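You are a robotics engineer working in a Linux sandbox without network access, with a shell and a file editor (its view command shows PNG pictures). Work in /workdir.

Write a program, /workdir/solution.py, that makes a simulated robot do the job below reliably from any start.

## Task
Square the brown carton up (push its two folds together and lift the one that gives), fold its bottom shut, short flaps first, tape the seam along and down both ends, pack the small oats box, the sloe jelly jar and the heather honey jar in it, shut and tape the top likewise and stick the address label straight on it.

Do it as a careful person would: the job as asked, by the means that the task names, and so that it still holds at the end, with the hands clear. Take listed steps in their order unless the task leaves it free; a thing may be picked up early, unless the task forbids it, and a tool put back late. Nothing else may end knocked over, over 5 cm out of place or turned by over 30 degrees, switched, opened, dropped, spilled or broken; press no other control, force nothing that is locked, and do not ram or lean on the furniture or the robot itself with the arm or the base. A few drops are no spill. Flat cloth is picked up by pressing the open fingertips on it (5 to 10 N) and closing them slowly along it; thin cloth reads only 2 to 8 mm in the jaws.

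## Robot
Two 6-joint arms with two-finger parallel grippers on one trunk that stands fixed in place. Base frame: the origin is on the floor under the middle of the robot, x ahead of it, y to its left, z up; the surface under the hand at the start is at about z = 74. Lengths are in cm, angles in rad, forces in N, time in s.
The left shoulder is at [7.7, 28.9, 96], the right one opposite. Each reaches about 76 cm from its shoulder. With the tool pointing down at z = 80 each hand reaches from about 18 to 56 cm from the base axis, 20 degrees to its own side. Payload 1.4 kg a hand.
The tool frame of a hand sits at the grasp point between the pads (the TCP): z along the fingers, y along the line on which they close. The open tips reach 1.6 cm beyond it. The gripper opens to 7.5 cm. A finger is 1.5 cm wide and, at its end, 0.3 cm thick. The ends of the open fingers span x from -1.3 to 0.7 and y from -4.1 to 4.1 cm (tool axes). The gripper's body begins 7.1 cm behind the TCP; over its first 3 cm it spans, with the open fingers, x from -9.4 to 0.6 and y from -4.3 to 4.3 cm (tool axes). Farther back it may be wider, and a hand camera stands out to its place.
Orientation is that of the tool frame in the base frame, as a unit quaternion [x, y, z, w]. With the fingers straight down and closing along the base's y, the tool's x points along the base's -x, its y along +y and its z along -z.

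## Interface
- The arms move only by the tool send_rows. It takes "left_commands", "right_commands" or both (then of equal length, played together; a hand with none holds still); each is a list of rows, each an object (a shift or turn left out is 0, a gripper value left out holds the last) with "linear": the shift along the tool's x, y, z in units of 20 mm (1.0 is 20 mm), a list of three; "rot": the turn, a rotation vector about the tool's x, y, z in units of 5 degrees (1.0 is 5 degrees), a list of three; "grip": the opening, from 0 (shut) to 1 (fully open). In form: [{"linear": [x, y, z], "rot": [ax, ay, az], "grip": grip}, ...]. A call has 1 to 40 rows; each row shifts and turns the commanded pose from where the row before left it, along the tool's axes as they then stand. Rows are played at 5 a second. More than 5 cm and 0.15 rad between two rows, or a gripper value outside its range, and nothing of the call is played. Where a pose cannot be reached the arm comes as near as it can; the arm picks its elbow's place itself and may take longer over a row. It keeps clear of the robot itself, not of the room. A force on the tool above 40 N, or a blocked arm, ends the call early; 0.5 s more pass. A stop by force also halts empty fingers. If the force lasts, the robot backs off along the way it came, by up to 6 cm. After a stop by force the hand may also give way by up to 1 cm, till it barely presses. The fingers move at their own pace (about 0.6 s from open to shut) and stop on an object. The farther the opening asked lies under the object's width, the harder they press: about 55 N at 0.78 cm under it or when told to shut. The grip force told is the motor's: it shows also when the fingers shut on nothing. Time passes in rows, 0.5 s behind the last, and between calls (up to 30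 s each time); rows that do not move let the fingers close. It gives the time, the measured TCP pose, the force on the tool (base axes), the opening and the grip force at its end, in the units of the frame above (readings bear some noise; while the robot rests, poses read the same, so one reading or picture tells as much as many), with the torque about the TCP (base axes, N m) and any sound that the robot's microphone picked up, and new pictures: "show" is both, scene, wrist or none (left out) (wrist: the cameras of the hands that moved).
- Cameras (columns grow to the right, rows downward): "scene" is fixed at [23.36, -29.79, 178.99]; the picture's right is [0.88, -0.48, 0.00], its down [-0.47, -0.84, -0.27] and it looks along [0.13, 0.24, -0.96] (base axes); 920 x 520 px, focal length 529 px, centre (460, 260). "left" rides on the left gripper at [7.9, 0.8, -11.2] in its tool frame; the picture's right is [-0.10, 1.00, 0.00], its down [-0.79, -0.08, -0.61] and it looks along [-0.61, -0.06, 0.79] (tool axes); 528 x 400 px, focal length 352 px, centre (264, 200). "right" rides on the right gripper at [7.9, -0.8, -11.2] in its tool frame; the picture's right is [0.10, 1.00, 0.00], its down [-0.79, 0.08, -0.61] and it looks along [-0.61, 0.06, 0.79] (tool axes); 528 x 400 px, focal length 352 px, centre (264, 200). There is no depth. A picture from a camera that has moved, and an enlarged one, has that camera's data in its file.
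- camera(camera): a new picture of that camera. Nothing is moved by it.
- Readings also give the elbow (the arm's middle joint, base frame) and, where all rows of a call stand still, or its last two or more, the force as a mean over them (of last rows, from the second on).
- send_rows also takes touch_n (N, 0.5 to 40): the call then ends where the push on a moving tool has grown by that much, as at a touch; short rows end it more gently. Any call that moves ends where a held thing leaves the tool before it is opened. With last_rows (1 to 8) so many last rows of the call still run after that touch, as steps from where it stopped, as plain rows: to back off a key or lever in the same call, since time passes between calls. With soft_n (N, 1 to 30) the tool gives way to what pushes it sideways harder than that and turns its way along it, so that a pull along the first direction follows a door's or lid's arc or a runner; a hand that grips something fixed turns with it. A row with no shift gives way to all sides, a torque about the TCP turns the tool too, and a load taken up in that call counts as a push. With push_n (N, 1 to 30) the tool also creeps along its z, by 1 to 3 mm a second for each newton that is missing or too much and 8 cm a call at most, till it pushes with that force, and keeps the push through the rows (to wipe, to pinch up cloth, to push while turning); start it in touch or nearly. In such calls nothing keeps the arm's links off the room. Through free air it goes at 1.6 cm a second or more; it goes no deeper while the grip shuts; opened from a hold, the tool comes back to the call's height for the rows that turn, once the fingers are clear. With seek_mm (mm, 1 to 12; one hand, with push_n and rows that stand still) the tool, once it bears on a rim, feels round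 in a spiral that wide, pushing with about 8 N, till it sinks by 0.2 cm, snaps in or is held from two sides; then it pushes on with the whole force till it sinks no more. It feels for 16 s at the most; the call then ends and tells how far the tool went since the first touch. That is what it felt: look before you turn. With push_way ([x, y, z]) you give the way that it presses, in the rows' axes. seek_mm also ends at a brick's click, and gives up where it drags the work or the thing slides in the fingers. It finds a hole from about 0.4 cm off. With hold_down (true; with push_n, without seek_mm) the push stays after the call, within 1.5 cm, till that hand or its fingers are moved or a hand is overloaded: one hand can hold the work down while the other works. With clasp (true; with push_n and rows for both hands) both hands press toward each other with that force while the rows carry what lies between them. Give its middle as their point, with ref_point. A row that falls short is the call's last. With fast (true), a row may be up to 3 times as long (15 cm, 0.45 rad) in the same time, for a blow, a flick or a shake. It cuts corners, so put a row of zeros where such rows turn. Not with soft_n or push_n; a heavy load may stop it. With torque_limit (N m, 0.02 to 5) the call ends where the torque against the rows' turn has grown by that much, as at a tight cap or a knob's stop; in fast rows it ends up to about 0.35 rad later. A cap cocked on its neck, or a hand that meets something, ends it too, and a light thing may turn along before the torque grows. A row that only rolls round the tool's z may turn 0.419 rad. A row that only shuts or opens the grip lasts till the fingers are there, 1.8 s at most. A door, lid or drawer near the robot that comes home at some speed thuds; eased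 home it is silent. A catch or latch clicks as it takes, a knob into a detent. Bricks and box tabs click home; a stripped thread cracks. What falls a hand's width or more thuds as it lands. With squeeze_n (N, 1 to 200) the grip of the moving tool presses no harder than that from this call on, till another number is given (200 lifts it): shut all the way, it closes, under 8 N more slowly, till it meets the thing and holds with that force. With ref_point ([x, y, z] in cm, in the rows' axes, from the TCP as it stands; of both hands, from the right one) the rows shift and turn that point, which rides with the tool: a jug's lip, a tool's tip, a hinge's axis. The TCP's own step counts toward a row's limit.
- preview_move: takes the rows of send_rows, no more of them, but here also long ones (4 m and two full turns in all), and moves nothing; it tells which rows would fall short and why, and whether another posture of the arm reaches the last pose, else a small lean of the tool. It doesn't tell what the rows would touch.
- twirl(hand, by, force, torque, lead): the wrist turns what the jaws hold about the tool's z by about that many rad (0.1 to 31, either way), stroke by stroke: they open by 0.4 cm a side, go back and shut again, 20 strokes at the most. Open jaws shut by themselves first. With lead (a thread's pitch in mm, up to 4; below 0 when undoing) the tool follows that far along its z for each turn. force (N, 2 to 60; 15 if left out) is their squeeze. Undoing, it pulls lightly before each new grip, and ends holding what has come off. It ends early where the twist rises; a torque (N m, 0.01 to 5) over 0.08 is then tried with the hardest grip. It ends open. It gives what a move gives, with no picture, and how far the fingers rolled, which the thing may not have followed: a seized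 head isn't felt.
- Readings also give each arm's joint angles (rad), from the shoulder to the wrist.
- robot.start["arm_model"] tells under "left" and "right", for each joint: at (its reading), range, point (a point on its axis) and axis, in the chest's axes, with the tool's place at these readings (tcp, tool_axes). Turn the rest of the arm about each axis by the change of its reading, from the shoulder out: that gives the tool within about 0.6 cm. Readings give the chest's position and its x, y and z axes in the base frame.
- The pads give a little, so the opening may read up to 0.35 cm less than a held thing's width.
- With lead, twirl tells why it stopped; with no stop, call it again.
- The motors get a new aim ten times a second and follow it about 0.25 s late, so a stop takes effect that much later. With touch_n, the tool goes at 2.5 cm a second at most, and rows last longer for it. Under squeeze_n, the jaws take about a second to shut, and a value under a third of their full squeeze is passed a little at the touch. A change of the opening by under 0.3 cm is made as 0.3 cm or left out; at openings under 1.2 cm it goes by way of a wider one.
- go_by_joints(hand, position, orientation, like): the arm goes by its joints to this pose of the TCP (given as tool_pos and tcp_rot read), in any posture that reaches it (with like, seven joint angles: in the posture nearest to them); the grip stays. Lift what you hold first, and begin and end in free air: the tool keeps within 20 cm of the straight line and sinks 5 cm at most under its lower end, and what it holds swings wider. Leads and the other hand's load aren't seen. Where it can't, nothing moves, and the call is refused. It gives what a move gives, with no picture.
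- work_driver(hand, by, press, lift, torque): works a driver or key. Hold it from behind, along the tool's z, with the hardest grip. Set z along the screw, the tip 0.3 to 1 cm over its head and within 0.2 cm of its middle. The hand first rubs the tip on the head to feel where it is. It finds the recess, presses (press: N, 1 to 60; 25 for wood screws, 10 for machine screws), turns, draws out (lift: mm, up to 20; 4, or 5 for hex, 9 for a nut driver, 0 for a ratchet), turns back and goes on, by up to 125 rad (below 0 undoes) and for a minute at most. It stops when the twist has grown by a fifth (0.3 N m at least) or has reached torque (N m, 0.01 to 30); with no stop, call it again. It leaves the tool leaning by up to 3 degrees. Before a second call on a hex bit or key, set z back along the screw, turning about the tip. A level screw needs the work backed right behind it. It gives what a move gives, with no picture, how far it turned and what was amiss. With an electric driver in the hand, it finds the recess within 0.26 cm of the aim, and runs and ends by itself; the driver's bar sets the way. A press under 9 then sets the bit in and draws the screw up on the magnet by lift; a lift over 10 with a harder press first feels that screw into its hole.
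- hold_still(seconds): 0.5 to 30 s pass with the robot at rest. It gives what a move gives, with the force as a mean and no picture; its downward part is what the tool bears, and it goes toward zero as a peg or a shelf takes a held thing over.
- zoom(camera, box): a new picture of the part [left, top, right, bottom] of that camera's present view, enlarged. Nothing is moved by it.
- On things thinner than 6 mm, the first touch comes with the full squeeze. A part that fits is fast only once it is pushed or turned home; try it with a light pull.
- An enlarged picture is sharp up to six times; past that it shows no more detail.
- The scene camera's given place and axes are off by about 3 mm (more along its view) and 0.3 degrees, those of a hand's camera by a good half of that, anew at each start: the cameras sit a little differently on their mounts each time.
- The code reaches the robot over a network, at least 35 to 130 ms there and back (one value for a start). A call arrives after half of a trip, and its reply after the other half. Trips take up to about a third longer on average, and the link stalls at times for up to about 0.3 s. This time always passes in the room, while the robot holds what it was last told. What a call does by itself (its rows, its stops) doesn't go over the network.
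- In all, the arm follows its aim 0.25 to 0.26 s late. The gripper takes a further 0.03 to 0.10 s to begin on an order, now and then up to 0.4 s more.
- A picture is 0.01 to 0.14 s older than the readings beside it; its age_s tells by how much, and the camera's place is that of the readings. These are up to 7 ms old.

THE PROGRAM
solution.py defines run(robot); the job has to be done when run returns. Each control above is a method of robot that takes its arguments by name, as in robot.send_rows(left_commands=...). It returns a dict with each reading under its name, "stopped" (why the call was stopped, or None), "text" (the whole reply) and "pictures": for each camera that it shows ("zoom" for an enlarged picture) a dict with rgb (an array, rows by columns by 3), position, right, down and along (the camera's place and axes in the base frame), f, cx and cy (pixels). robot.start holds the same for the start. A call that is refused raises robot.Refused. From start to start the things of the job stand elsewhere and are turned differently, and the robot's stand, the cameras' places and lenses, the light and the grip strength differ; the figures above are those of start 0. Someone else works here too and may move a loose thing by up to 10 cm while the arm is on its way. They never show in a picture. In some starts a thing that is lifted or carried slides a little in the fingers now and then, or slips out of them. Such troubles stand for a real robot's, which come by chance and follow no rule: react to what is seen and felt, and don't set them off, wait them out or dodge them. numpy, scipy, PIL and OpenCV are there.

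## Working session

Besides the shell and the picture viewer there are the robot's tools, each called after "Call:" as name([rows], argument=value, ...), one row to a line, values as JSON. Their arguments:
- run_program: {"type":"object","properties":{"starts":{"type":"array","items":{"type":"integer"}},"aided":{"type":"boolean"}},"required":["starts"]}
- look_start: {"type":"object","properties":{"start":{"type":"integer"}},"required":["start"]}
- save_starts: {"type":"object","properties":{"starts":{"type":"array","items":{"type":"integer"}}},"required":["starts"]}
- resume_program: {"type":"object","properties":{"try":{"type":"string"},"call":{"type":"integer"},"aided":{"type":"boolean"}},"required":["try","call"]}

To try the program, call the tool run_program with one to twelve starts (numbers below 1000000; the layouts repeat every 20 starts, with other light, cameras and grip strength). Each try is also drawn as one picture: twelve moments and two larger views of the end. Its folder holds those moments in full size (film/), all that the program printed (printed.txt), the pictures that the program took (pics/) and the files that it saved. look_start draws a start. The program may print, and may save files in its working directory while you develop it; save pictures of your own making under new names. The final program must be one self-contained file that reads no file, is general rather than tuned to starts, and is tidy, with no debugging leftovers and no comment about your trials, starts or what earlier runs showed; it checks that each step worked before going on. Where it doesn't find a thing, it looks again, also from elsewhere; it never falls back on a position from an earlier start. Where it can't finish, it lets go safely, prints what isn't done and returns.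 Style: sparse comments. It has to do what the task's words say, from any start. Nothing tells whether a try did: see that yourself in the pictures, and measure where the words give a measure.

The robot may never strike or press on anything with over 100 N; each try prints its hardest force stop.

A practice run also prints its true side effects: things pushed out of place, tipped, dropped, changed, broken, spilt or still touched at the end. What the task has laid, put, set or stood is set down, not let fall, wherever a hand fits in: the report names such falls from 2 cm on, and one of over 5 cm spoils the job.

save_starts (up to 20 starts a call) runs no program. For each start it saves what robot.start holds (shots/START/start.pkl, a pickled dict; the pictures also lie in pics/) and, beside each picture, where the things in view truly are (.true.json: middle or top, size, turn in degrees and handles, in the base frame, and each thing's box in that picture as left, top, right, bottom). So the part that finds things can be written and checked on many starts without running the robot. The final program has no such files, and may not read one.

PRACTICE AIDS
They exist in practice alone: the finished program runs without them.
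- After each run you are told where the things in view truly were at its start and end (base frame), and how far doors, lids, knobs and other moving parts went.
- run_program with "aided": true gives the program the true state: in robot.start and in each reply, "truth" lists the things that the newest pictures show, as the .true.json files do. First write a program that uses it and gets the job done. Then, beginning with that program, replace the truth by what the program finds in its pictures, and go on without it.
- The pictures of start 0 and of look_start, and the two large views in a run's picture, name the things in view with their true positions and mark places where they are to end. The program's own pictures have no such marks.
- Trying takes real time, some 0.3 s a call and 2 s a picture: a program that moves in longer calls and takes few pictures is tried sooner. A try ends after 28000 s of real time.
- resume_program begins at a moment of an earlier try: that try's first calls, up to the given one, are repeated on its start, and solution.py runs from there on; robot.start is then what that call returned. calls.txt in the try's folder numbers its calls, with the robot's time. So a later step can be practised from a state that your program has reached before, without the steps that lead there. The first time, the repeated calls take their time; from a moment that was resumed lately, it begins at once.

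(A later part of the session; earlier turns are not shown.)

```bash
cd /workdir/dev; ls; wc -l *.py; cat b.sh; cat l.sh; cat s_job.py
```

```text
b.sh
body.py
build.sh
cal.pkl
cal1.py
cal2.py
cal3.py
cal4.py
cal5.py
cal6.py
crop.py
dbg.py
e1.py
e10.py
e11.py
e12.py
e13.py
e14.py
e15.py
e16.py
e17.py
e18.py
e19.py
e2.py
e20.py
e21.py
e22.py
e23.py
e24.py
e25.py
e26.py
e27.py
e28.py
e29.py
e3.py
e30.py
e31.py
e32.py
e4.py
e5.py
e6.py
e7.py
e8.py
e9.py
e_open.py
ed.py
gfit.py
job.py
kin.py
l.sh
lay.py
layouts.pkl
m.sh
main_dev.py
mk.py
mock.py
mont.py
off.py
old10
p.sh
p1.py
pt2.py
ptools.py
rel.py
res.py
resume.py
rig.py
s1.py
s2.py
s3.py
s4.py
s5.py
s6.py
s_carry.py
s_flaps.py
s_job.py
s_label.py
s_look.py
s_main.py
s_open.py
s_pack.py
s_tape.py
see.py
t1.py
t2.py
t3.py
t4.py
t5.py
t6.py
t7.py
t8.py
t9.py
tools.py
v1.py
   153 body.py
    27 cal1.py
    31 cal2.py
     6 cal3.py
    21 cal4.py
    29 cal5.py
    12 cal6.py
    13 crop.py
   142 dbg.py
    46 e1.py
    41 e10.py
    29 e11.py
    21 e12.py
    96 e13.py
    25 e14.py
    30 e15.py
    25 e16.py
    45 e17.py
     8 e18.py
    17 e19.py
    12 e2.py
     7 e20.py
    37 e21.py
    27 e22.py
    20 e23.py
    14 e24.py
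    19 e25.py
    19 e26.py
    14 e27.py
    19 e28.py
    41 e29.py
    43 e3.py
    15 e30.py
    27 e31.py
    25 e32.py
    29 e4.py
     5 e5.py
    33 e6.py
    32 e7.py
    31 e8.py
    25 e9.py
    19 e_open.py
     9 ed.py
    28 gfit.py
   112 job.py
   134 kin.py
    22 lay.py
     4 main_dev.py
     9 mk.py
    44 mock.py
    15 mont.py
    28 off.py
    57 p1.py
     8 pt2.py
    27 ptools.py
    17 rel.py
     5 res.py
     2 resume.py
   154 rig.py
    38 s1.py
    19 s2.py
    28 s3.py
    23 s4.py
     7 s5.py
    32 s6.py
    98 s_carry.py
   247 s_flaps.py
   188 s_job.py
    82 s_label.py
   250 s_look.py
    13 s_main.py
   190 s_open.py
    78 s_pack.py
   141 s_tape.py
   243 see.py
    11 t1.py
    25 t2.py
    13 t3.py
    12 t4.py
     6 t5.py
    14 t6.py
    20 t7.py
    25 t8.py
    26 t9.py
    24 tools.py
    16 v1.py
  3874 total
# b.sh UNTIL [RUN CK]
cd /workdir/dev; [ -n "$2" ] && python3 res.py $2 $3
echo -e "\ndef run(robot):\n    global PEEK; PEEK=${PEEK:-False}; TRIES.update(${TRIES:+tries=$TRIES})\n    drive(robot, $1)" > main_dev.py
cat kin.py rig.py body.py job.py see.py s_look.py s_open.py s_flaps.py s_carry.py s_tape.py s_pack.py s_label.py s_job.py dbg.py $([ -n "$2" ] && echo resume.py) ${MAIN:-main_dev.py} > ../solution.py; python3 -m py_compile ../solution.py && echo built
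# l.sh RUN [FROM_PATTERN] : the run's log
d=$(ls -d /workdir/runs/$1* | head -1); [ -z "$1" ] && d=$(ls -d /workdir/runs/* | tail -1)
sed -n "/${2:-.}/,\$p" $d/log.txt | sed -e 's/  */ /g' -e 's/hand out of reach, approached as far as the arm can//' -e 's/(1 is at the shoulder)//' | cut -c1-${W:-170} | head -${N:-90}


# ---------------------------------------------------------------- the job

def half_turned(carton):
    across = lambda flaps: {name: flaps[ACROSS[name]] for name in HINGE}
    return Carton(carton.T @ pose(R=turn(Z, math.pi)), carton.angle, across(carton.flaps), across(carton.lower))


class Job(Labeller):
    def attempt(self, step, *given, tries=4):
        """Does a step till it tells that it has worked."""
        for self.round in range(tries):
            print(f'== {step.__name__} {given} t{self.last["time"]:.0f}')  #D
            try:
                if step(*given):
                    return
                reason = "it did not work"
            except Amiss as error:
                reason = str(error)
                print('   AMISS', reason[:100])  #D
                self.recover()
        raise Failed(reason)

    def recover(self):
        """Frees the hands and takes them back, to see how things stand."""
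        for _ in range(3):
            try:
                for hand in SIDE:
                    if self.held[hand] and self.width(hand) < LOADS[self.held[hand][0]][1] - 1:
                        name, hold = self.held[hand]
                        lost = self.at(hand) @ inv(hold)
                        self.unload(hand)
                        self.note(name, vec(*lost[:2, 3], azimuth(lost[:3, 0])))
                free = [h for h in SIDE if not self.held[h]]
                if free:
                    self.play({h: [self.at(h)] * 2 for h in free}, {h: min(OPENING, self.width(h) + 1.5) for h in free})
                self.rise(5)
                for hand in set(SIDE) - set(free):
                    self.put(hand, self.homes[self.held[hand][0]])
                return self.park()
            except Amiss:
                continue

    def prepare(self):
        self.look(bend=0.01)
        self.bench, self.dock = self.site(38, -13), self.site(33, -10)
        print('   sites', self.bench, self.dock, self.edge, self.end)  #D
        self.make_room(self.flat_spot(self.fixed()))
        return True

    def open_up(self):
        self.look(shear=0.1, bend=0.02)
        for effort in (0.8, 1.5):
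            place = self.carton.angle < 0.35 and self.flat_spot(self.around(), effort)
            if place and place is not self.carton:
                self.drag(place)
        if self.carton.angle < 0.35:
            self.push_open(NOTCHES[self.round % len(NOTCHES)])
        return self.carton.angle > 0.35

    def raise_tube(self):
        self.park("left")
        before = self.look(shear=0.1, bend=0.05)
        goal = standing(self.bench, FACING, STILTS, before.angle)
        self.stand_up(goal, STILTS)
        return self.look(goal, before, loose=3.0, shear=0.15).u[2] > 0.9

    def square(self):
        self.look(shear=0.15)
        self.slack = 0.15
        self.shear(standing(self.bench, FACING, STILTS))
        self.park()
        return abs(self.look(shear=0.15).angle - math.pi / 2) < 0.15

    def look_at_flaps(self, **choices):
        """Looks which of these angles the flaps are nearest to."""
        return self.look(*(self.carton.but(**dict(zip(choices, np.radians(angles)))) for angles in itertools.product(*choices.values())), bend=0.25)

    def shut_short(self):
        """On the bottom one hand holds the light carton while the other folds; the goods weigh it down for the top."""
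        if self.round == 0:
            self.upright = ["right", "left"]
        c = self.look_at_flaps(**{h: (deg(self.carton.flaps[h]), 30, 60) for h in self.upright if self.round})
        if self.round or self.packed or max(c.flaps["front"], c.flaps["back"]) > rad(4):
            self.spread()
            self.look()
        for hands in [["left", "right"]] if self.packed else [[h] for h in self.upright]:
            done = self.rake({h: 112 if self.packed and h == "right" else 165 for h in hands}, None if self.packed else OTHER[hands[0]])
            self.upright = [h for h in self.upright if h not in done]
            self.park()
            if done != hands:
                return False
            self.look(bend=0.2)
        return True

    def shut_long(self):
        c = self.look_at_flaps(front=(0, 45, 88), back=(0, 45, 88)) if self.round else self.carton
        if min(c.flaps["front"], c.flaps["back"]) < rad(75):
            self.fold_long()
            self.lift_off("left")
            self.hold_shut(-7)
            self.lift_off("right")
        else:
            self.hold_shut(-7)
        self.slack = 0.03
        self.tape()
        return self.taped()

    def tape(self):
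        self.take_gun()
        self.stroke()
        self.put_gun()
        self.park("right")
        self.look(bend=0.05)

    def swing_to(self, yaw, place):
        """Turns the carton on the table, stroke by stroke."""
        left = wrap(yaw - azimuth(self.carton.a) - 0.5) + 0.5
        for _ in range(7):
            if abs(left) < 0.15 and math.dist(self.carton.o[:2], place) < 4:
                return
            before = azimuth(self.carton.a)
            self.spin(place, left / math.ceil(abs(left) / 1.15))
            left -= wrap(azimuth(self.carton.a) - before)
        raise Amiss("the carton does not turn")

    def turn_round(self):
        self.look(bend=0.05)
        self.swing_to(FACING + math.pi, self.bench)
        self.carton = half_turned(self.carton)
        return True

    def tape_other_end(self):
        self.park()
        self.look(bend=0.05)
        self.hold_shut(-7)
        self.tape()
        return self.taped()

    def lay_over(self):
        before = self.look(bend=0.02)
        self.tumble(self.bench)
        c = self.look(self.carton, before, bend=0.02)
        if c.u[2] > 0.5:
            return False
        self.carton = Carton(lying(c.o, azimuth(c.a), math.pi / 2).T, lower=c.flaps)
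        return True

    def set_upright(self):
        before = self.look(bend=0.1)
        goal = before.but(standing(self.dock, FACING, UPRIGHT).T)
        self.stand_up(goal, UPRIGHT)
        return self.look(goal, before, loose=3.0).u[2] > 0.9

    def widen(self):
        self.look()
        self.flare()
        self.carton = self.carton.but(left=-0.45, right=-0.45)
        self.park()
        return max(self.look(bend=0.25).flaps[h] for h in SIDE) < -0.1

    def pack(self, name):
        self.stow(name)
        self.packed.append(name)
        return True

    def label(self):
        self.park()
        self.look(bend=0.01)
        self.take_label()
        self.lay_label()
        x = self.label_on_top()
        if x is None or abs(x[2]) > 0.2:
            raise Failed("it does not lie straight on the top")
        return True

    def look_round(self):
        self.survey()
        self.homes, self.packed = dict(self.places), []
        return True

    def steps(self):
        end = lambda which: [(f"fold the {which}'s short flaps", self.shut_short), (f"fold and tape the {which}'s long flaps", self.shut_long),
                             ("turn the carton round", self.turn_round), (f"tape the {which} down its other end", self.tape_other_end)]
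        return [("find the things", self.look_round), ("make room", self.prepare), ("open the carton", self.open_up), ("stand it up", self.raise_tube),
                ("square it", self.square), *end("bottom"), ("lay it on its side", self.lay_over), ("stand it on its bottom", self.set_upright),
                ("bend its flaps out", self.widen), *[(f"pack the {name}", self.pack, name) for name in GOODS], *end("top"), ("stick the label on", self.label)]
```

```bash
cd /workdir/dev; cat s_flaps.py s_tape.py
```

```text
# ---------------------------------------------------------------- folding an end shut

CREASE = {"left": 34, "right": 34, "front": 54, "back": 54}
ACROSS = {"left": "right", "right": "left", "front": "back", "back": "front"}


def touching(p, R, push):
    """Tool pose whose shut fingertips just meet a surface at p, pushing along `push`."""
    k = R.T @ unit(push)
    return tip(p, R, vec(-0.3 + 0.9 * np.clip(3 * k[0], -1, 1), 0.3 * np.clip(3 * k[1], -1, 1), 1.6))


def leaning(carton, hand, tilt):
    """Fingers down, camera toward the robot, and the hand leant to its own side."""
    return axes(-Z + math.tan(rad(tilt)) * SIDE[hand] * carton.a, x=-carton.b)


def on_flap(carton, name, along, r, angle, off=0.0):
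    """A place on the flap's outer face and the way to push there."""
    middle, way, inward, _ = carton.wall(name)
    f = rad(angle)
    push = inward * math.cos(f) - carton.u * math.sin(f)
    return middle + HINGE[name] * carton.u + along * way + r * (carton.u * math.cos(f) + inward * math.sin(f)) - (BOARD + off) * push, push


def raking(carton, hand, last, blocks, other=None):
    """The start, and the poses, ways to push and forces, of fingertips that fold a short flap in to this angle.
    They push beside the front flap, or the carton would shear."""
    inward, name, variants = carton.wall(hand)[2], hand + " flap", []
    arc = (42, 6.2), (62, 5.9), (80, 5.5), (100, 5.1), (min(last, 128), 4.7), (last, 4.4)
    flaps = [block(*carton.but(**{hand: rad(a)}).panels()[name]) for a, _ in arc]
    for tilt, lean, roll in itertools.product((-2, 6, 14, 22), (-8, 0, 8, 18), (-60, -30, 0, 30, 60)):
        R = turn(carton.a, rad(lean)) @ leaning(carton, hand, tilt) @ turn(Z, rad(roll))
        way = [touching(p, turn(np.cross(Z, inward), rad(max(0, a - 135) / 3)) @ R, push) for a, r in arc for p, push in [on_flap(carton, hand, -4.5, r, a)]]
        cramped = max(0, -min(clearance(balls(hand, way[k])[TIPS:], [flaps[k]]) for k in (0, 2, 5)))
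        start = touching(on_flap(carton, hand, -4.5, 4.8, 0, 2.0)[0], R, inward)
        variants.append((cramped + abs(tilt - 6) / 80 + abs(lean) / 80 + abs(roll) / 100, way + [start]))
    room, (cost, (*way, start)) = pick(hand, variants, blocks + carton.blocks(name), other=other)
    print('   rake', hand, round(room, 1), round(cost, 1))  #D
    while clearance(balls(hand, start)[:-LINKS], [block(*carton.panels()[name])]) < 1.5:
        start = pose(-0.5 * inward) @ start
    return start, [(T, on_flap(carton, hand, 0, r, max(30, a - 12))[1], CREASE[hand] * min(1.25, 0.6 + a / 200) / r) for T, (a, r) in zip(way, arc)]


def pinching(carton, name, along, tilt, roll, deep=3.4):
    middle, way, inward, _ = carton.wall(name)
    p = middle + (HINGE[name] + FLAP - deep) * carton.u + along * way - BOARD / 2 * inward
    return tip(p, axes(-carton.u + math.tan(rad(tilt)) * way, x=roll * way))


def shearing_hands(now, spot, blocks):
    upright = standing(now.o, azimuth(now.a), STILTS, now.angle)
    states = [upright.but(blend(upright.T, spot.T, s), a) for s, a in ((0, now.angle), (0.5, rad(65)), (1, rad(90)), (1, rad(120)), (1, rad(148)))]
    rooms, holds = [], {}
    for h, name, places in (("left", "front", (-8.8, -7.5, -6)), ("right", "right", (0, -2, 2))):
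        variants = []
        for tilt, roll, along in itertools.product((12, 24, 36, 44), (1, -1), places):
            way = [pinching(c, name, along, tilt, roll) for c in states]
            cramped = max(0, 1.0 + 0.1 - margin(h, way[0], upright.blocks(name + " flap", name), 4.5))
            if holds:
                cramped += max(0, 1 - between(balls("left", holds["left"][-1]), balls(h, way[-1])))
            variants.append((abs(tilt - 24) / 60 + abs(along - places[0]) / 10 + cramped, way))
        room, (cost, holds[h]) = pick(h, variants, blocks)
        rooms.append(room - cost)
    return rooms + [min(between(balls("left", A), balls("right", B)) for A, B in zip(*holds.values()))], holds


PLOUGH = (22, 5.6, 0, 5), (42, 5.8, 0, 7.5), (58, 5.7, 0.15, 8.5), (75, 5.0, 0.55, 10.5), (91, 4.3, 1, 15)
HOOK = (30, 30, BOARD, 4.6, 0), (52, 50, BOARD, 4.6, 2), (63, 38, 1.9, 4.8, 9), (73, 16, 3.0, 5.0, 11), (83, -3, 3.7, 5.1, 12), (91, -3, 4.5, 5.2, 19)


def astride(carton, name, along, tilt, roll, angle, lean, opening, r):
    """Tool pose with the outer fingertip on a flap and the inner one beyond its edge."""
    _, way, inward, _ = carton.wall(name)
    up, across = (carton.u * math.cos(rad(a)) + inward * math.sin(rad(a)) for a in (lean, lean + 90))
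    return tip(on_flap(carton, name, along, r, angle)[0] + opening / 2 * across, axes(math.tan(rad(tilt)) * way - up, x=roll * way))


def back_hand(carton, blocks, deep):
    variants, flap = [], carton.blocks("back", "right flap")
    for tilt, roll, along, lean in itertools.product((-33, -22, -10, 0, 12), (1, -1), (5.7,) if deep else (3, 5), (0,) if deep else (0, 10, 20)):
        steps = (deg(carton.flaps['back']), lean, BOARD, 4.6), (0, 0, 4.0, -0.2) if deep else (lean, lean, BOARD, 4.6), *(step[:4] for step in HOOK)
        way = [astride(carton, "back", along + 2 * (roll > 0 and not deep), tilt, roll, *step) for step in steps]
        cramped = deep * max(0, -clearance(balls("right", way[1], 4.0)[2 * len(FINGER):], flap))
        variants.append((abs(tilt + 22) / 60 + lean / 25 + along / 20 + 2 * cramped, way[1:], way))
    return pick("right", variants, blocks, opening=3.0)


def front_hand(carton, blocks, other):
    sweep = [block(*carton.but(back=rad(a)).panels()["back flap"]) for a in (25, 45, 65)]
    variants = []
    for along, tilt, (first, last), roll in itertools.product((-3, -5, -7), (33, 42), ((0, 35), (8, 35), (0, 45), (0, 25)), (0, -20)):
        at = lambda s: turn(carton.a, rad(first + s * (last - first))) @ leaning(carton, "left", tilt) @ turn(Z, -s * rad(roll))
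        way = [touching(p, at(s), push) for a, r, s, _ in PLOUGH for p, push in [on_flap(carton, "front", along, r, a)]]
        start = touching(on_flap(carton, "front", along, 5.8, deg(carton.flaps["front"]), 3.2)[0], at(0), carton.b)
        cramped = max(0, 0.8 - clearance(balls("left", way[-1]), sweep))
        variants.append((cramped + abs(along) / 15 + tilt / 60 + first / 15 + last / 100, [start] + way))
    return pick("left", variants, blocks, other=other)


def flaring_hand(carton, hand, name, along, most, blocks, other):
    """A fingertip bends the flap outward from within."""
    _, way, inward, _ = carton.wall(name)
    variants = []
    for tilt, lean, roll in itertools.product((0, 15, -15, 30, -30, 42, -42), (0, 10, -10, 22), (1, -1)):
        R = axes(math.tan(rad(tilt)) * way - math.tan(rad(lean)) * inward - Z, x=roll * way)
        steps = []
        for angle, r, off in ((0, 5.6, 2.5), (most / 3, 5.6, 0), (2 * most / 3, 5.4, 0), (most, 5.2, 0)):
            p, push = on_flap(carton, name, along, r, angle, -BOARD - off)
            steps.append((touching(p, R, -push), -push * (0 if off else (0.45 - angle / 110) * CREASE[name] / r)))
        variants.append((abs(tilt) / 60 + abs(lean) / 40, [T for T, _ in steps] + [backed(steps[0][0], 0, 3)], steps))
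    return pick(hand, variants, blocks + carton.blocks(name + " flap", name), other=other)


class Folder(Opener):
    def flare(self):
        """Bends the short flaps outward, to make room for the hand."""
        ways = {h: flaring_hand(self.carton, h, h, -2.5, -55, self.around(), None)[1][2] for h in SIDE}
        self.approach(**{h: ease(h, backed(way[0][0], 0, 4)) for h, way in ways.items()}, grips=SHUT)
        self.move(**{h: [pushing(h, T, force) for T, force in way] for h, way in ways.items()}, speed=8)
        self.move(**{h: [way[1][0], ease(h, backed(way[0][0], 0, 4))] for h, way in ways.items()}, speed=10)

    def spread(self):
        """Bends the long flaps outward, or the short ones would catch on them."""
        carton = self.carton
        room, (_, _, way) = flaring_hand(carton, "right", "back", 5, -25, self.around(), None)
        self.pinch("left", np.vstack([balls("right", T) for T, _ in way]))
        held = self.at("left")
        hinge = carton.wall("front")[0] + HINGE["front"] * carton.u
        bent = lambda angle: ease("left", pose(hinge, turn(carton.a, rad(angle))) @ pose(-hinge) @ held)
        self.travel(right=ease("right", backed(way[0][0], 0, 4)), grips={"right": 0})
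        self.move(right=[pushing("right", T, force) for T, force in way], speed=8,
                  left=[pushing("left", bent(7 * k), -force * [1, 1, 0] - 2 * Z) for k, (_, force) in enumerate(way)])
        self.move(right=[way[1][0], ease("right", backed(way[0][0], 0, 4))], left=bent(7), speed=10)
        self.let_go("left")
        self.park()

    def shear(self, spot):
        """Both hands work the creases past square, so that the carton stays square."""
        room, holds = shearing_hands(self.carton, spot, self.around())
        print('   shear', np.round(room, 1))  #D
        self.approach(**{h: ease(h, backed(way[0], 4.5)) for h, way in holds.items()}, grips={"left": 4.5, "right": 4.5})
        self.move(**{h: way[0] for h, way in holds.items()}, speed=8)
        self.move(**{h: way[0] for h, way in holds.items()}, rest=2, grips=SHUT, squeeze_n=25)
        up = lambda T: backed(T, 0, 0.8)
        self.move(**{h: [up(T) for T in way] for h, way in holds.items()}, speed=10)
        self.move(**{h: [up(way[3]), up(way[2]), way[2]] for h, way in holds.items()}, speed=10)
        self.carton = spot
        self.let_go("left", "right")

    def pinch(self, hand, other):
        """Takes hold of the front flap, clear of the balls that the other hand will sweep."""
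        carton = self.carton
        variants = [(abs(tilt - 25) / 60 + abs(along - 8) / 8, [pinching(carton, "front", -SIDE[hand] * along, SIDE[hand] * tilt, roll)])
                    for tilt in (0, 10, 20, 32, 44) for roll in (1, -1) for along in (9, 7.5, 6, 4.5)]
        room, (_, (T,)) = pick(hand, variants, self.around() + carton.blocks("front", "front flap"), opening=4.5, other=other)
        print('   pinch', round(room,1))  #D
        self.approach(**{hand: ease(hand, backed(T, 4.5))}, grips={hand: 4.5})
        self.go(hand, T, speed=8)
        self.jaws(hand, 0, squeeze_n=25)
        if not 0.12 < self.width(hand) < 0.8: print('   ! pinch width', self.width(hand))  #D

    def rake(self, most, holder=None):
        """Folds short flaps in to these angles, past level so that they stay down. Tells which of them went along."""
        carton, ways, swept = self.carton, {}, None
        for hand, last in most.items():
            ways[hand] = raking(carton, hand, last, self.around(), swept)
            swept = np.vstack([balls(hand, T) for T, _, _ in ways[hand][1]])
        if holder:
            self.pinch(holder, swept)
        held = holder and self.at(holder)
        self.approach(**{h: ease(h, way[0]) for h, way in ways.items()}, grips=dict.fromkeys(ways, 0))
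        moved = self.carton.T @ inv(carton.T)
        aside = {h: self.miss(h, moved @ way[0]) @ carton.b for h, way in ways.items()}
        more, brace, drift = dict.fromkeys(ways, 0.0), np.zeros(3), np.zeros(3)
        goal = lambda h, k: pose(drift + aside[h] * carton.b) @ moved @ ways[h][1][k][0]
        self.move(**{h: ease(h, pose(aside[h] * carton.b) @ moved @ way[0]) for h, way in ways.items()})
        if PEEK: self.peek()  #D
        for k in range(6):
            push = {h: way[1][k][1] for h, way in ways.items()}
            for _ in range(3):
                force = {h: (way[1][k][2] + more[h]) * push[h] for h, way in ways.items()}
                aims = {h: pushing(h, goal(h, k), force[h]) for h in ways}
                if holder:
                    aims[holder] = pushing(holder, held, brace - sum(force.values()) * [1, 1, 0] - 2 * Z)
                self.move(**aims, speed=10)
                if holder:
                    drift = -self.miss(holder, held) * [1, 1, 0]
                lag = {h: self.miss(h, goal(h, k)) @ push[h] for h in ways}
                aside = {h: np.clip(0.5 * (aside[h] + self.miss(h, goal(h, k)) @ carton.b), -1, 1) for h in ways}
                print('   lag', k, *[round(v, 1) for v in (*lag.values(), *aside.values())], drift[:2].round(1))  #D
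                if PEEK and _ == 0: self.peek()  #D
                more, brace = {h: np.clip(more[h] + 1.5 * lag[h], 0, 4) for h in ways}, 0.6 * brace - drift
                if max(lag.values()) < 0.8:
                    break
            if max(lag.values()) > 2.5:
                break
        back = {h: [goal(h, i) for i in range(min(k, 4), 0, -1)] or [ways[h][0]] for h in ways}
        self.move(**{h: way + [ease(h, backed(way[-1], 0, 4))] for h, way in back.items()}, **{holder: held} if holder else {}, speed=15)
        done = [h for h in most if k == 5 and -2.8 < lag[h] < 1.5]
        self.carton = self.carton.but(**{h: rad(min(88, 0.6 * (most[h] - 11))) for h in done})
        if holder:
            self.let_go(holder)
        return done

    def fold_long(self):
        """The right hand stands astride the back flap and keeps the short flap under it down;
        the left ploughs the front flap down with its sloped side and keeps it there."""
        carton, fixed = self.carton, self.around()
        deep = carton.flaps["right"] < rad(84)
        room, (_, _, back) = back_hand(carton, fixed, deep)
        print('   back', round(room, 1))  #D
        room, (_, front) = front_hand(carton, fixed, np.vstack([balls("right", T, 4 if deep else 3) for T in back[1:]]))
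        print('   front', round(room, 1))  #D
        self.travel(left=ease("left", pose(-3 * carton.a - carton.b) @ front[0]), grips={"left": 0})
        self.travel(right=ease("right", backed(back[0], 4.5)), grips={"right": 4.5})
        self.go("right", back[0], speed=8)
        down = -(9 if deep else 2) * Z
        if deep:
            self.go("right", [blend(back[0], back[1], 0.4), pushing("right", back[1], down)], grip=4.0, speed=6)
        else:
            self.go("right", back[1], grip=0, rest=3, squeeze_n=25)
        self.go("left", ease("left", front[0]), speed=10)
        for T, (a, r, _, force) in zip(front[1:], PLOUGH):
            force = force * on_flap(carton, "front", 0, r, max(45, a - 5))[1]
            self.move(left=pushing("left", T, force), right=pushing("right", back[1], down - force * [1, 1, 0]), speed=8)
        if deep:
            self.go("right", back[0], speed=8)
            self.jaws("right", 0, squeeze_n=25)
        for T, (a, lean, opening, r, force) in zip(back[2:], HOOK):
            force = force * on_flap(carton, "back", 0, r, a - 5)[1]
            self.move(left=pushing("left", front[-1], -15 * Z - 0.3 * force * [1, 1, 0]), right=pushing("right", T, force), grips={"right": opening if opening > 1 else 0}, speed=8)
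        self.carton = carton.but(**dict.fromkeys(HINGE, math.pi / 2))

    def hold_shut(self, along, force=19):
        """The left hand's open fingers press both long flaps down."""
        carton = self.carton
        variants = [(abs(tilt - 30) / 40, [astride(carton, "front", along, tilt, -1, 90, 0, 5.0, 5.0)]) for tilt in (20, 30, 40)]
        room, (_, (shut,)) = pick("left", variants, self.around(), opening=5.0, other=self.cloud("right"))
        print('   hold', round(room, 1))  #D
        self.travel(left=backed(shut, 0, 3), grips={"left": 5.0})
        self.go("left", [backed(shut, 0, 0.5), pushing("left", shut, -force * Z)], speed=8)

    def lift_off(self, hand):
        self.go(hand, [pushing(hand, self.at(hand), -3 * Z), ease(hand, backed(self.at(hand), 0, 4))], speed=10)


# ---------------------------------------------------------------- taping

def gun_at(p, way, slope):
    """The gun with its roller at p; its handle leans by `slope` the way that it goes."""
    u, v = -Z * math.cos(rad(slope)) - way * math.sin(rad(slope)), Z * math.sin(rad(slope)) - way * math.cos(rad(slope))
    return tip(p, np.column_stack([u, v, np.cross(u, v)]), ROLLER)


class Taper(Carrier):
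    def wielding(self, gun, force=0 * Z):
        hold = self.held["right"][1]
        roller = apply(inv(hold), ROLLER)
        return self.bearing("right", ease("right", gun @ hold, roller), (force, roller))

    def take_gun(self):
        """Where the wrist can't turn as far as the handle lies, the jaws turn the gun the rest of the way."""
        about = lambda k: pose(GRIP[:3, 3], turn(Z, rad(k)) @ GRIP[:3, :3])
        self.take("right", "gun", [(abs(k) / 12, about(k)) for k in range(0, 29, 4)], GRIP)
        self.cradle = self.taken @ inv(GRIP)

    def put_gun(self):
        self.put("right", (*self.cradle[:2, 3], azimuth(self.cradle[:3, 0])))

    def roll(self, *steps):
        """Takes the roller through (along, up, slope, force along, force up) steps."""
        c = self.carton
        self.go("right", [self.wielding(gun_at(c.o + a * c.a + u * c.u + self.aside * c.b, -c.a, slope), fa * c.a + fu * c.u) for a, u, slope, fa, fu in steps], speed=4)
        roller = apply(inv(c.T) @ self.at("right") @ inv(self.held["right"][1]), ROLLER)
        self.aside = np.clip(self.aside - 0.6 * roller[1], -1.5, 1.5)
        self.report_gun(roller)  #D
        return roller

    def stroke(self):
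        """Tapes up the right end and along the seam, while the left hand holds the carton till the tape does."""
        c, top, end = self.carton, HINGE["front"] + BOARD + WHEEL, LONG + BOARD + WHEEL
        low, self.aside = top - WHEEL - 5.8, 0.0
        self.travel(right=ease("right", gun_at(c.o + (end + 6) * c.a + low * c.u, -c.a, -8) @ self.held["right"][1]))
        self.check_hold("right")
        self.carton = self.glance(loose=1.0, bend=0.02) or c
        self.roll((end + 2, low, -8, 0, 0))
        self.roll((end, low, -8, -5, 0), (end, top - 1.5, -8, -5, 0.5))
        self.roll((end, top + 0.35, -8, -1.5, 0.5), (end - 1.3, top + 0.35, -6, -1, -0.5), (10, top, -3, -1, -5), (4, top, 5, -1, -6))
        self.lift_off("left")
        self.park("left")
        self.roll((-8, top, 5, -0.3, -6))
        self.roll((-8, top + 4, 3, 0, 0), (-8, top + 12, 0, 0, 0))

    def taped(self):
        """Whether tape lies down the right end and along the top."""
        c, top = self.carton, HINGE["front"] + BOARD
        views, found = self.views_of(c.o + 5 * c.a, 36), []
        for normal, places in ((c.a, [(LONG + BOARD, top - d) for d in (1, 2, 3)]), (c.u, [(a, top) for a in range(-5, 10, 2)])):
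            for a, u in places:
                points = c.o + a * c.a + u * c.u + np.outer((-1.2, 1.2, -5, 5), c.b)
                steps = []
                for view in views:
                    uv, facing = project(view.pic, points), unit(view.eye - points[0]) @ normal
                    if facing > 0.25 and view.clear(uv, (points - view.eye) @ view.pic["along"]).all():
                        steps.append(view.read("warm", uv) @ (0.5, 0.5, -0.5, -0.5))
                found.append(max(steps, default=np.nan))
        print('   tape', np.round(found, 1))  #D
        return np.sum(np.less(found[:3], 0.12)) < 2 and np.sum(np.less(found[3:], 0.12)) < 2


# ---------------------------------------------------------------- turning the carton

def spinning_hands(carton, spot, by, blocks):
    """Two fingertips that turn the carton from opposite walls as they take it to the spot."""
    states = [carton.but(pose(carton.o + s * (vec(*spot[:2], carton.o[2]) - carton.o), turn(Z, s * by) @ carton.T[:3, :3])) for s in np.linspace(0, 1, 7)]
    plans = []
    for walls in itertools.permutations(HINGE, 2):
        if ACROSS[walls[0]] != walls[1]:
            continue
        rooms, ways = [], {}
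        for hand, name in zip(SIDE, walls):
            variants = []
            for roll, tilt, lean in itertools.product((1, -1), (0.2, 0.45, 0.7), (0, 0.45, -0.45)):
                way = []
                for c in states:
                    middle, _, inward, half = c.wall(name)
                    along = np.cross(inward, Z)
                    p = middle + math.copysign(half - 2, by) * along + 2.8 * Z - BOARD * inward
                    way.append((touching(p, axes(tilt * inward + lean * along - Z, x=roll * along), inward), inward))
                cramped = max(0, 1.2 - margin(hand, way[0][0], worked=carton.blocks()))
                variants.append((tilt + abs(lean) + cramped, [T for T, _ in way[::2]], way))
            room, (cost, _, ways[hand]) = pick(hand, variants, blocks)
            rooms.append(room - cost)
        rooms += [between(balls("left", A), balls("right", B)) - 1.5 for (A, _), (B, _) in zip(*ways.values())]
        plans.append((min(rooms), ways, states[-1]))
    return max(plans, key=lambda plan: plan[0])


def tumbled(carton, spot, s):
    """The carton part of the way through a quarter turn that takes its top away from the robot."""
    c = carton.but(pose(carton.o + s * (vec(*spot[:2], carton.o[2]) - carton.o), turn(carton.a, -s * math.pi / 2) @ carton.T[:3, :3]))
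    return c.but(pose((TABLE + BOARD / 2 - c.cloud()[:, 2].min()) * Z) @ c.T)


def clasping_hands(carton, spot, blocks):
    """Fingertips on the end walls, at places from which the carton hangs a quarter turn on."""
    parts = np.linspace(0, 1, 7)
    states, rooms, ways = [tumbled(carton, spot, s) for s in parts], [], {}
    pivot = vec(0, -5.2, -1.6)
    for hand in SIDE:
        inward, variants = SIDE[hand] * carton.a, []
        for slope, middle, roll in itertools.product((25, 35, 45), range(-30, 16, 15), (0, 45, 135, 180, -45, -135)):
            way = []
            for c, s in zip(states, parts):
                down = turn(carton.a, rad(middle - 50 * (s - 0.5))) @ -Z
                R = axes(math.cos(rad(slope)) * inward + math.sin(rad(slope)) * down, x=np.cross(inward, down)) @ turn(Z, rad(roll))
                way.append(touching(apply(c.T, pivot) - (LONG + BOARD) * inward, R, inward))
            cramped = max(0, 1.6 - min(margin(hand, way[k], worked=states[k].blocks()) for k in (0, 6)))
            variants.append((slope / 60 + abs(middle) / 100 + abs(math.sin(rad(roll))) + cramped, way[::2], way))
        room, (cost, _, ways[hand]) = pick(hand, variants, blocks)
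        rooms.append(room - cost)
    return min(rooms), ways, states[-1]


class Turner(Taper):
    def tumble(self, spot):
        room, ways, after = clasping_hands(self.carton, spot, self.around())
        print('   tumble', round(room, 1))  #D
        inward = {h: SIDE[h] * self.carton.a for h in SIDE}
        off = lambda h, T, up=0: ease(h, pose(up * Z - 2.5 * inward[h]) @ T)
        hold = lambda h, T, up, lift=0.7: pushing(h, ease(h, backed(T, 0, up)), 11 * inward[h] + lift * Z)
        self.approach(**{h: off(h, way[0], 2) for h, way in ways.items()}, grips=SHUT)
        self.move(**{h: [off(h, way[0]), way[0], hold(h, way[0], 0, 0)] for h, way in ways.items()}, speed=7)
        self.move(**{h: [hold(h, T, 1.0) for T in way] for h, way in ways.items()}, speed=8, spin=0.4)
        self.move(**{h: [hold(h, way[-1], -1.2, 0), backed(way[-1], 0, -0.5), off(h, way[-1]), off(h, way[-1], 3)] for h, way in ways.items()}, speed=7)
        self.carton = after
        self.park()

    def spin(self, spot, by):
        room, ways, after = spinning_hands(self.carton, spot, by, self.around())
        print('   spin', round(deg(by)), round(room, 1))  #D
        self.approach(**{h: ease(h, pose(4 * Z - 2 * way[0][1]) @ way[0][0]) for h, way in ways.items()}, grips=SHUT)
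        self.move(**{h: [pose(-2 * way[0][1]) @ way[0][0]] + [pushing(h, T, 0.8 * inward) for T, inward in way] for h, way in ways.items()}, speed=8)
        self.move(**{h: [ease(h, pose(up * Z - 2.5 * way[-1][1]) @ way[-1][0]) for up in (0, 5)] for h, way in ways.items()}, speed=10)
        self.look(after, loose=3.0, bend=0.02)
```

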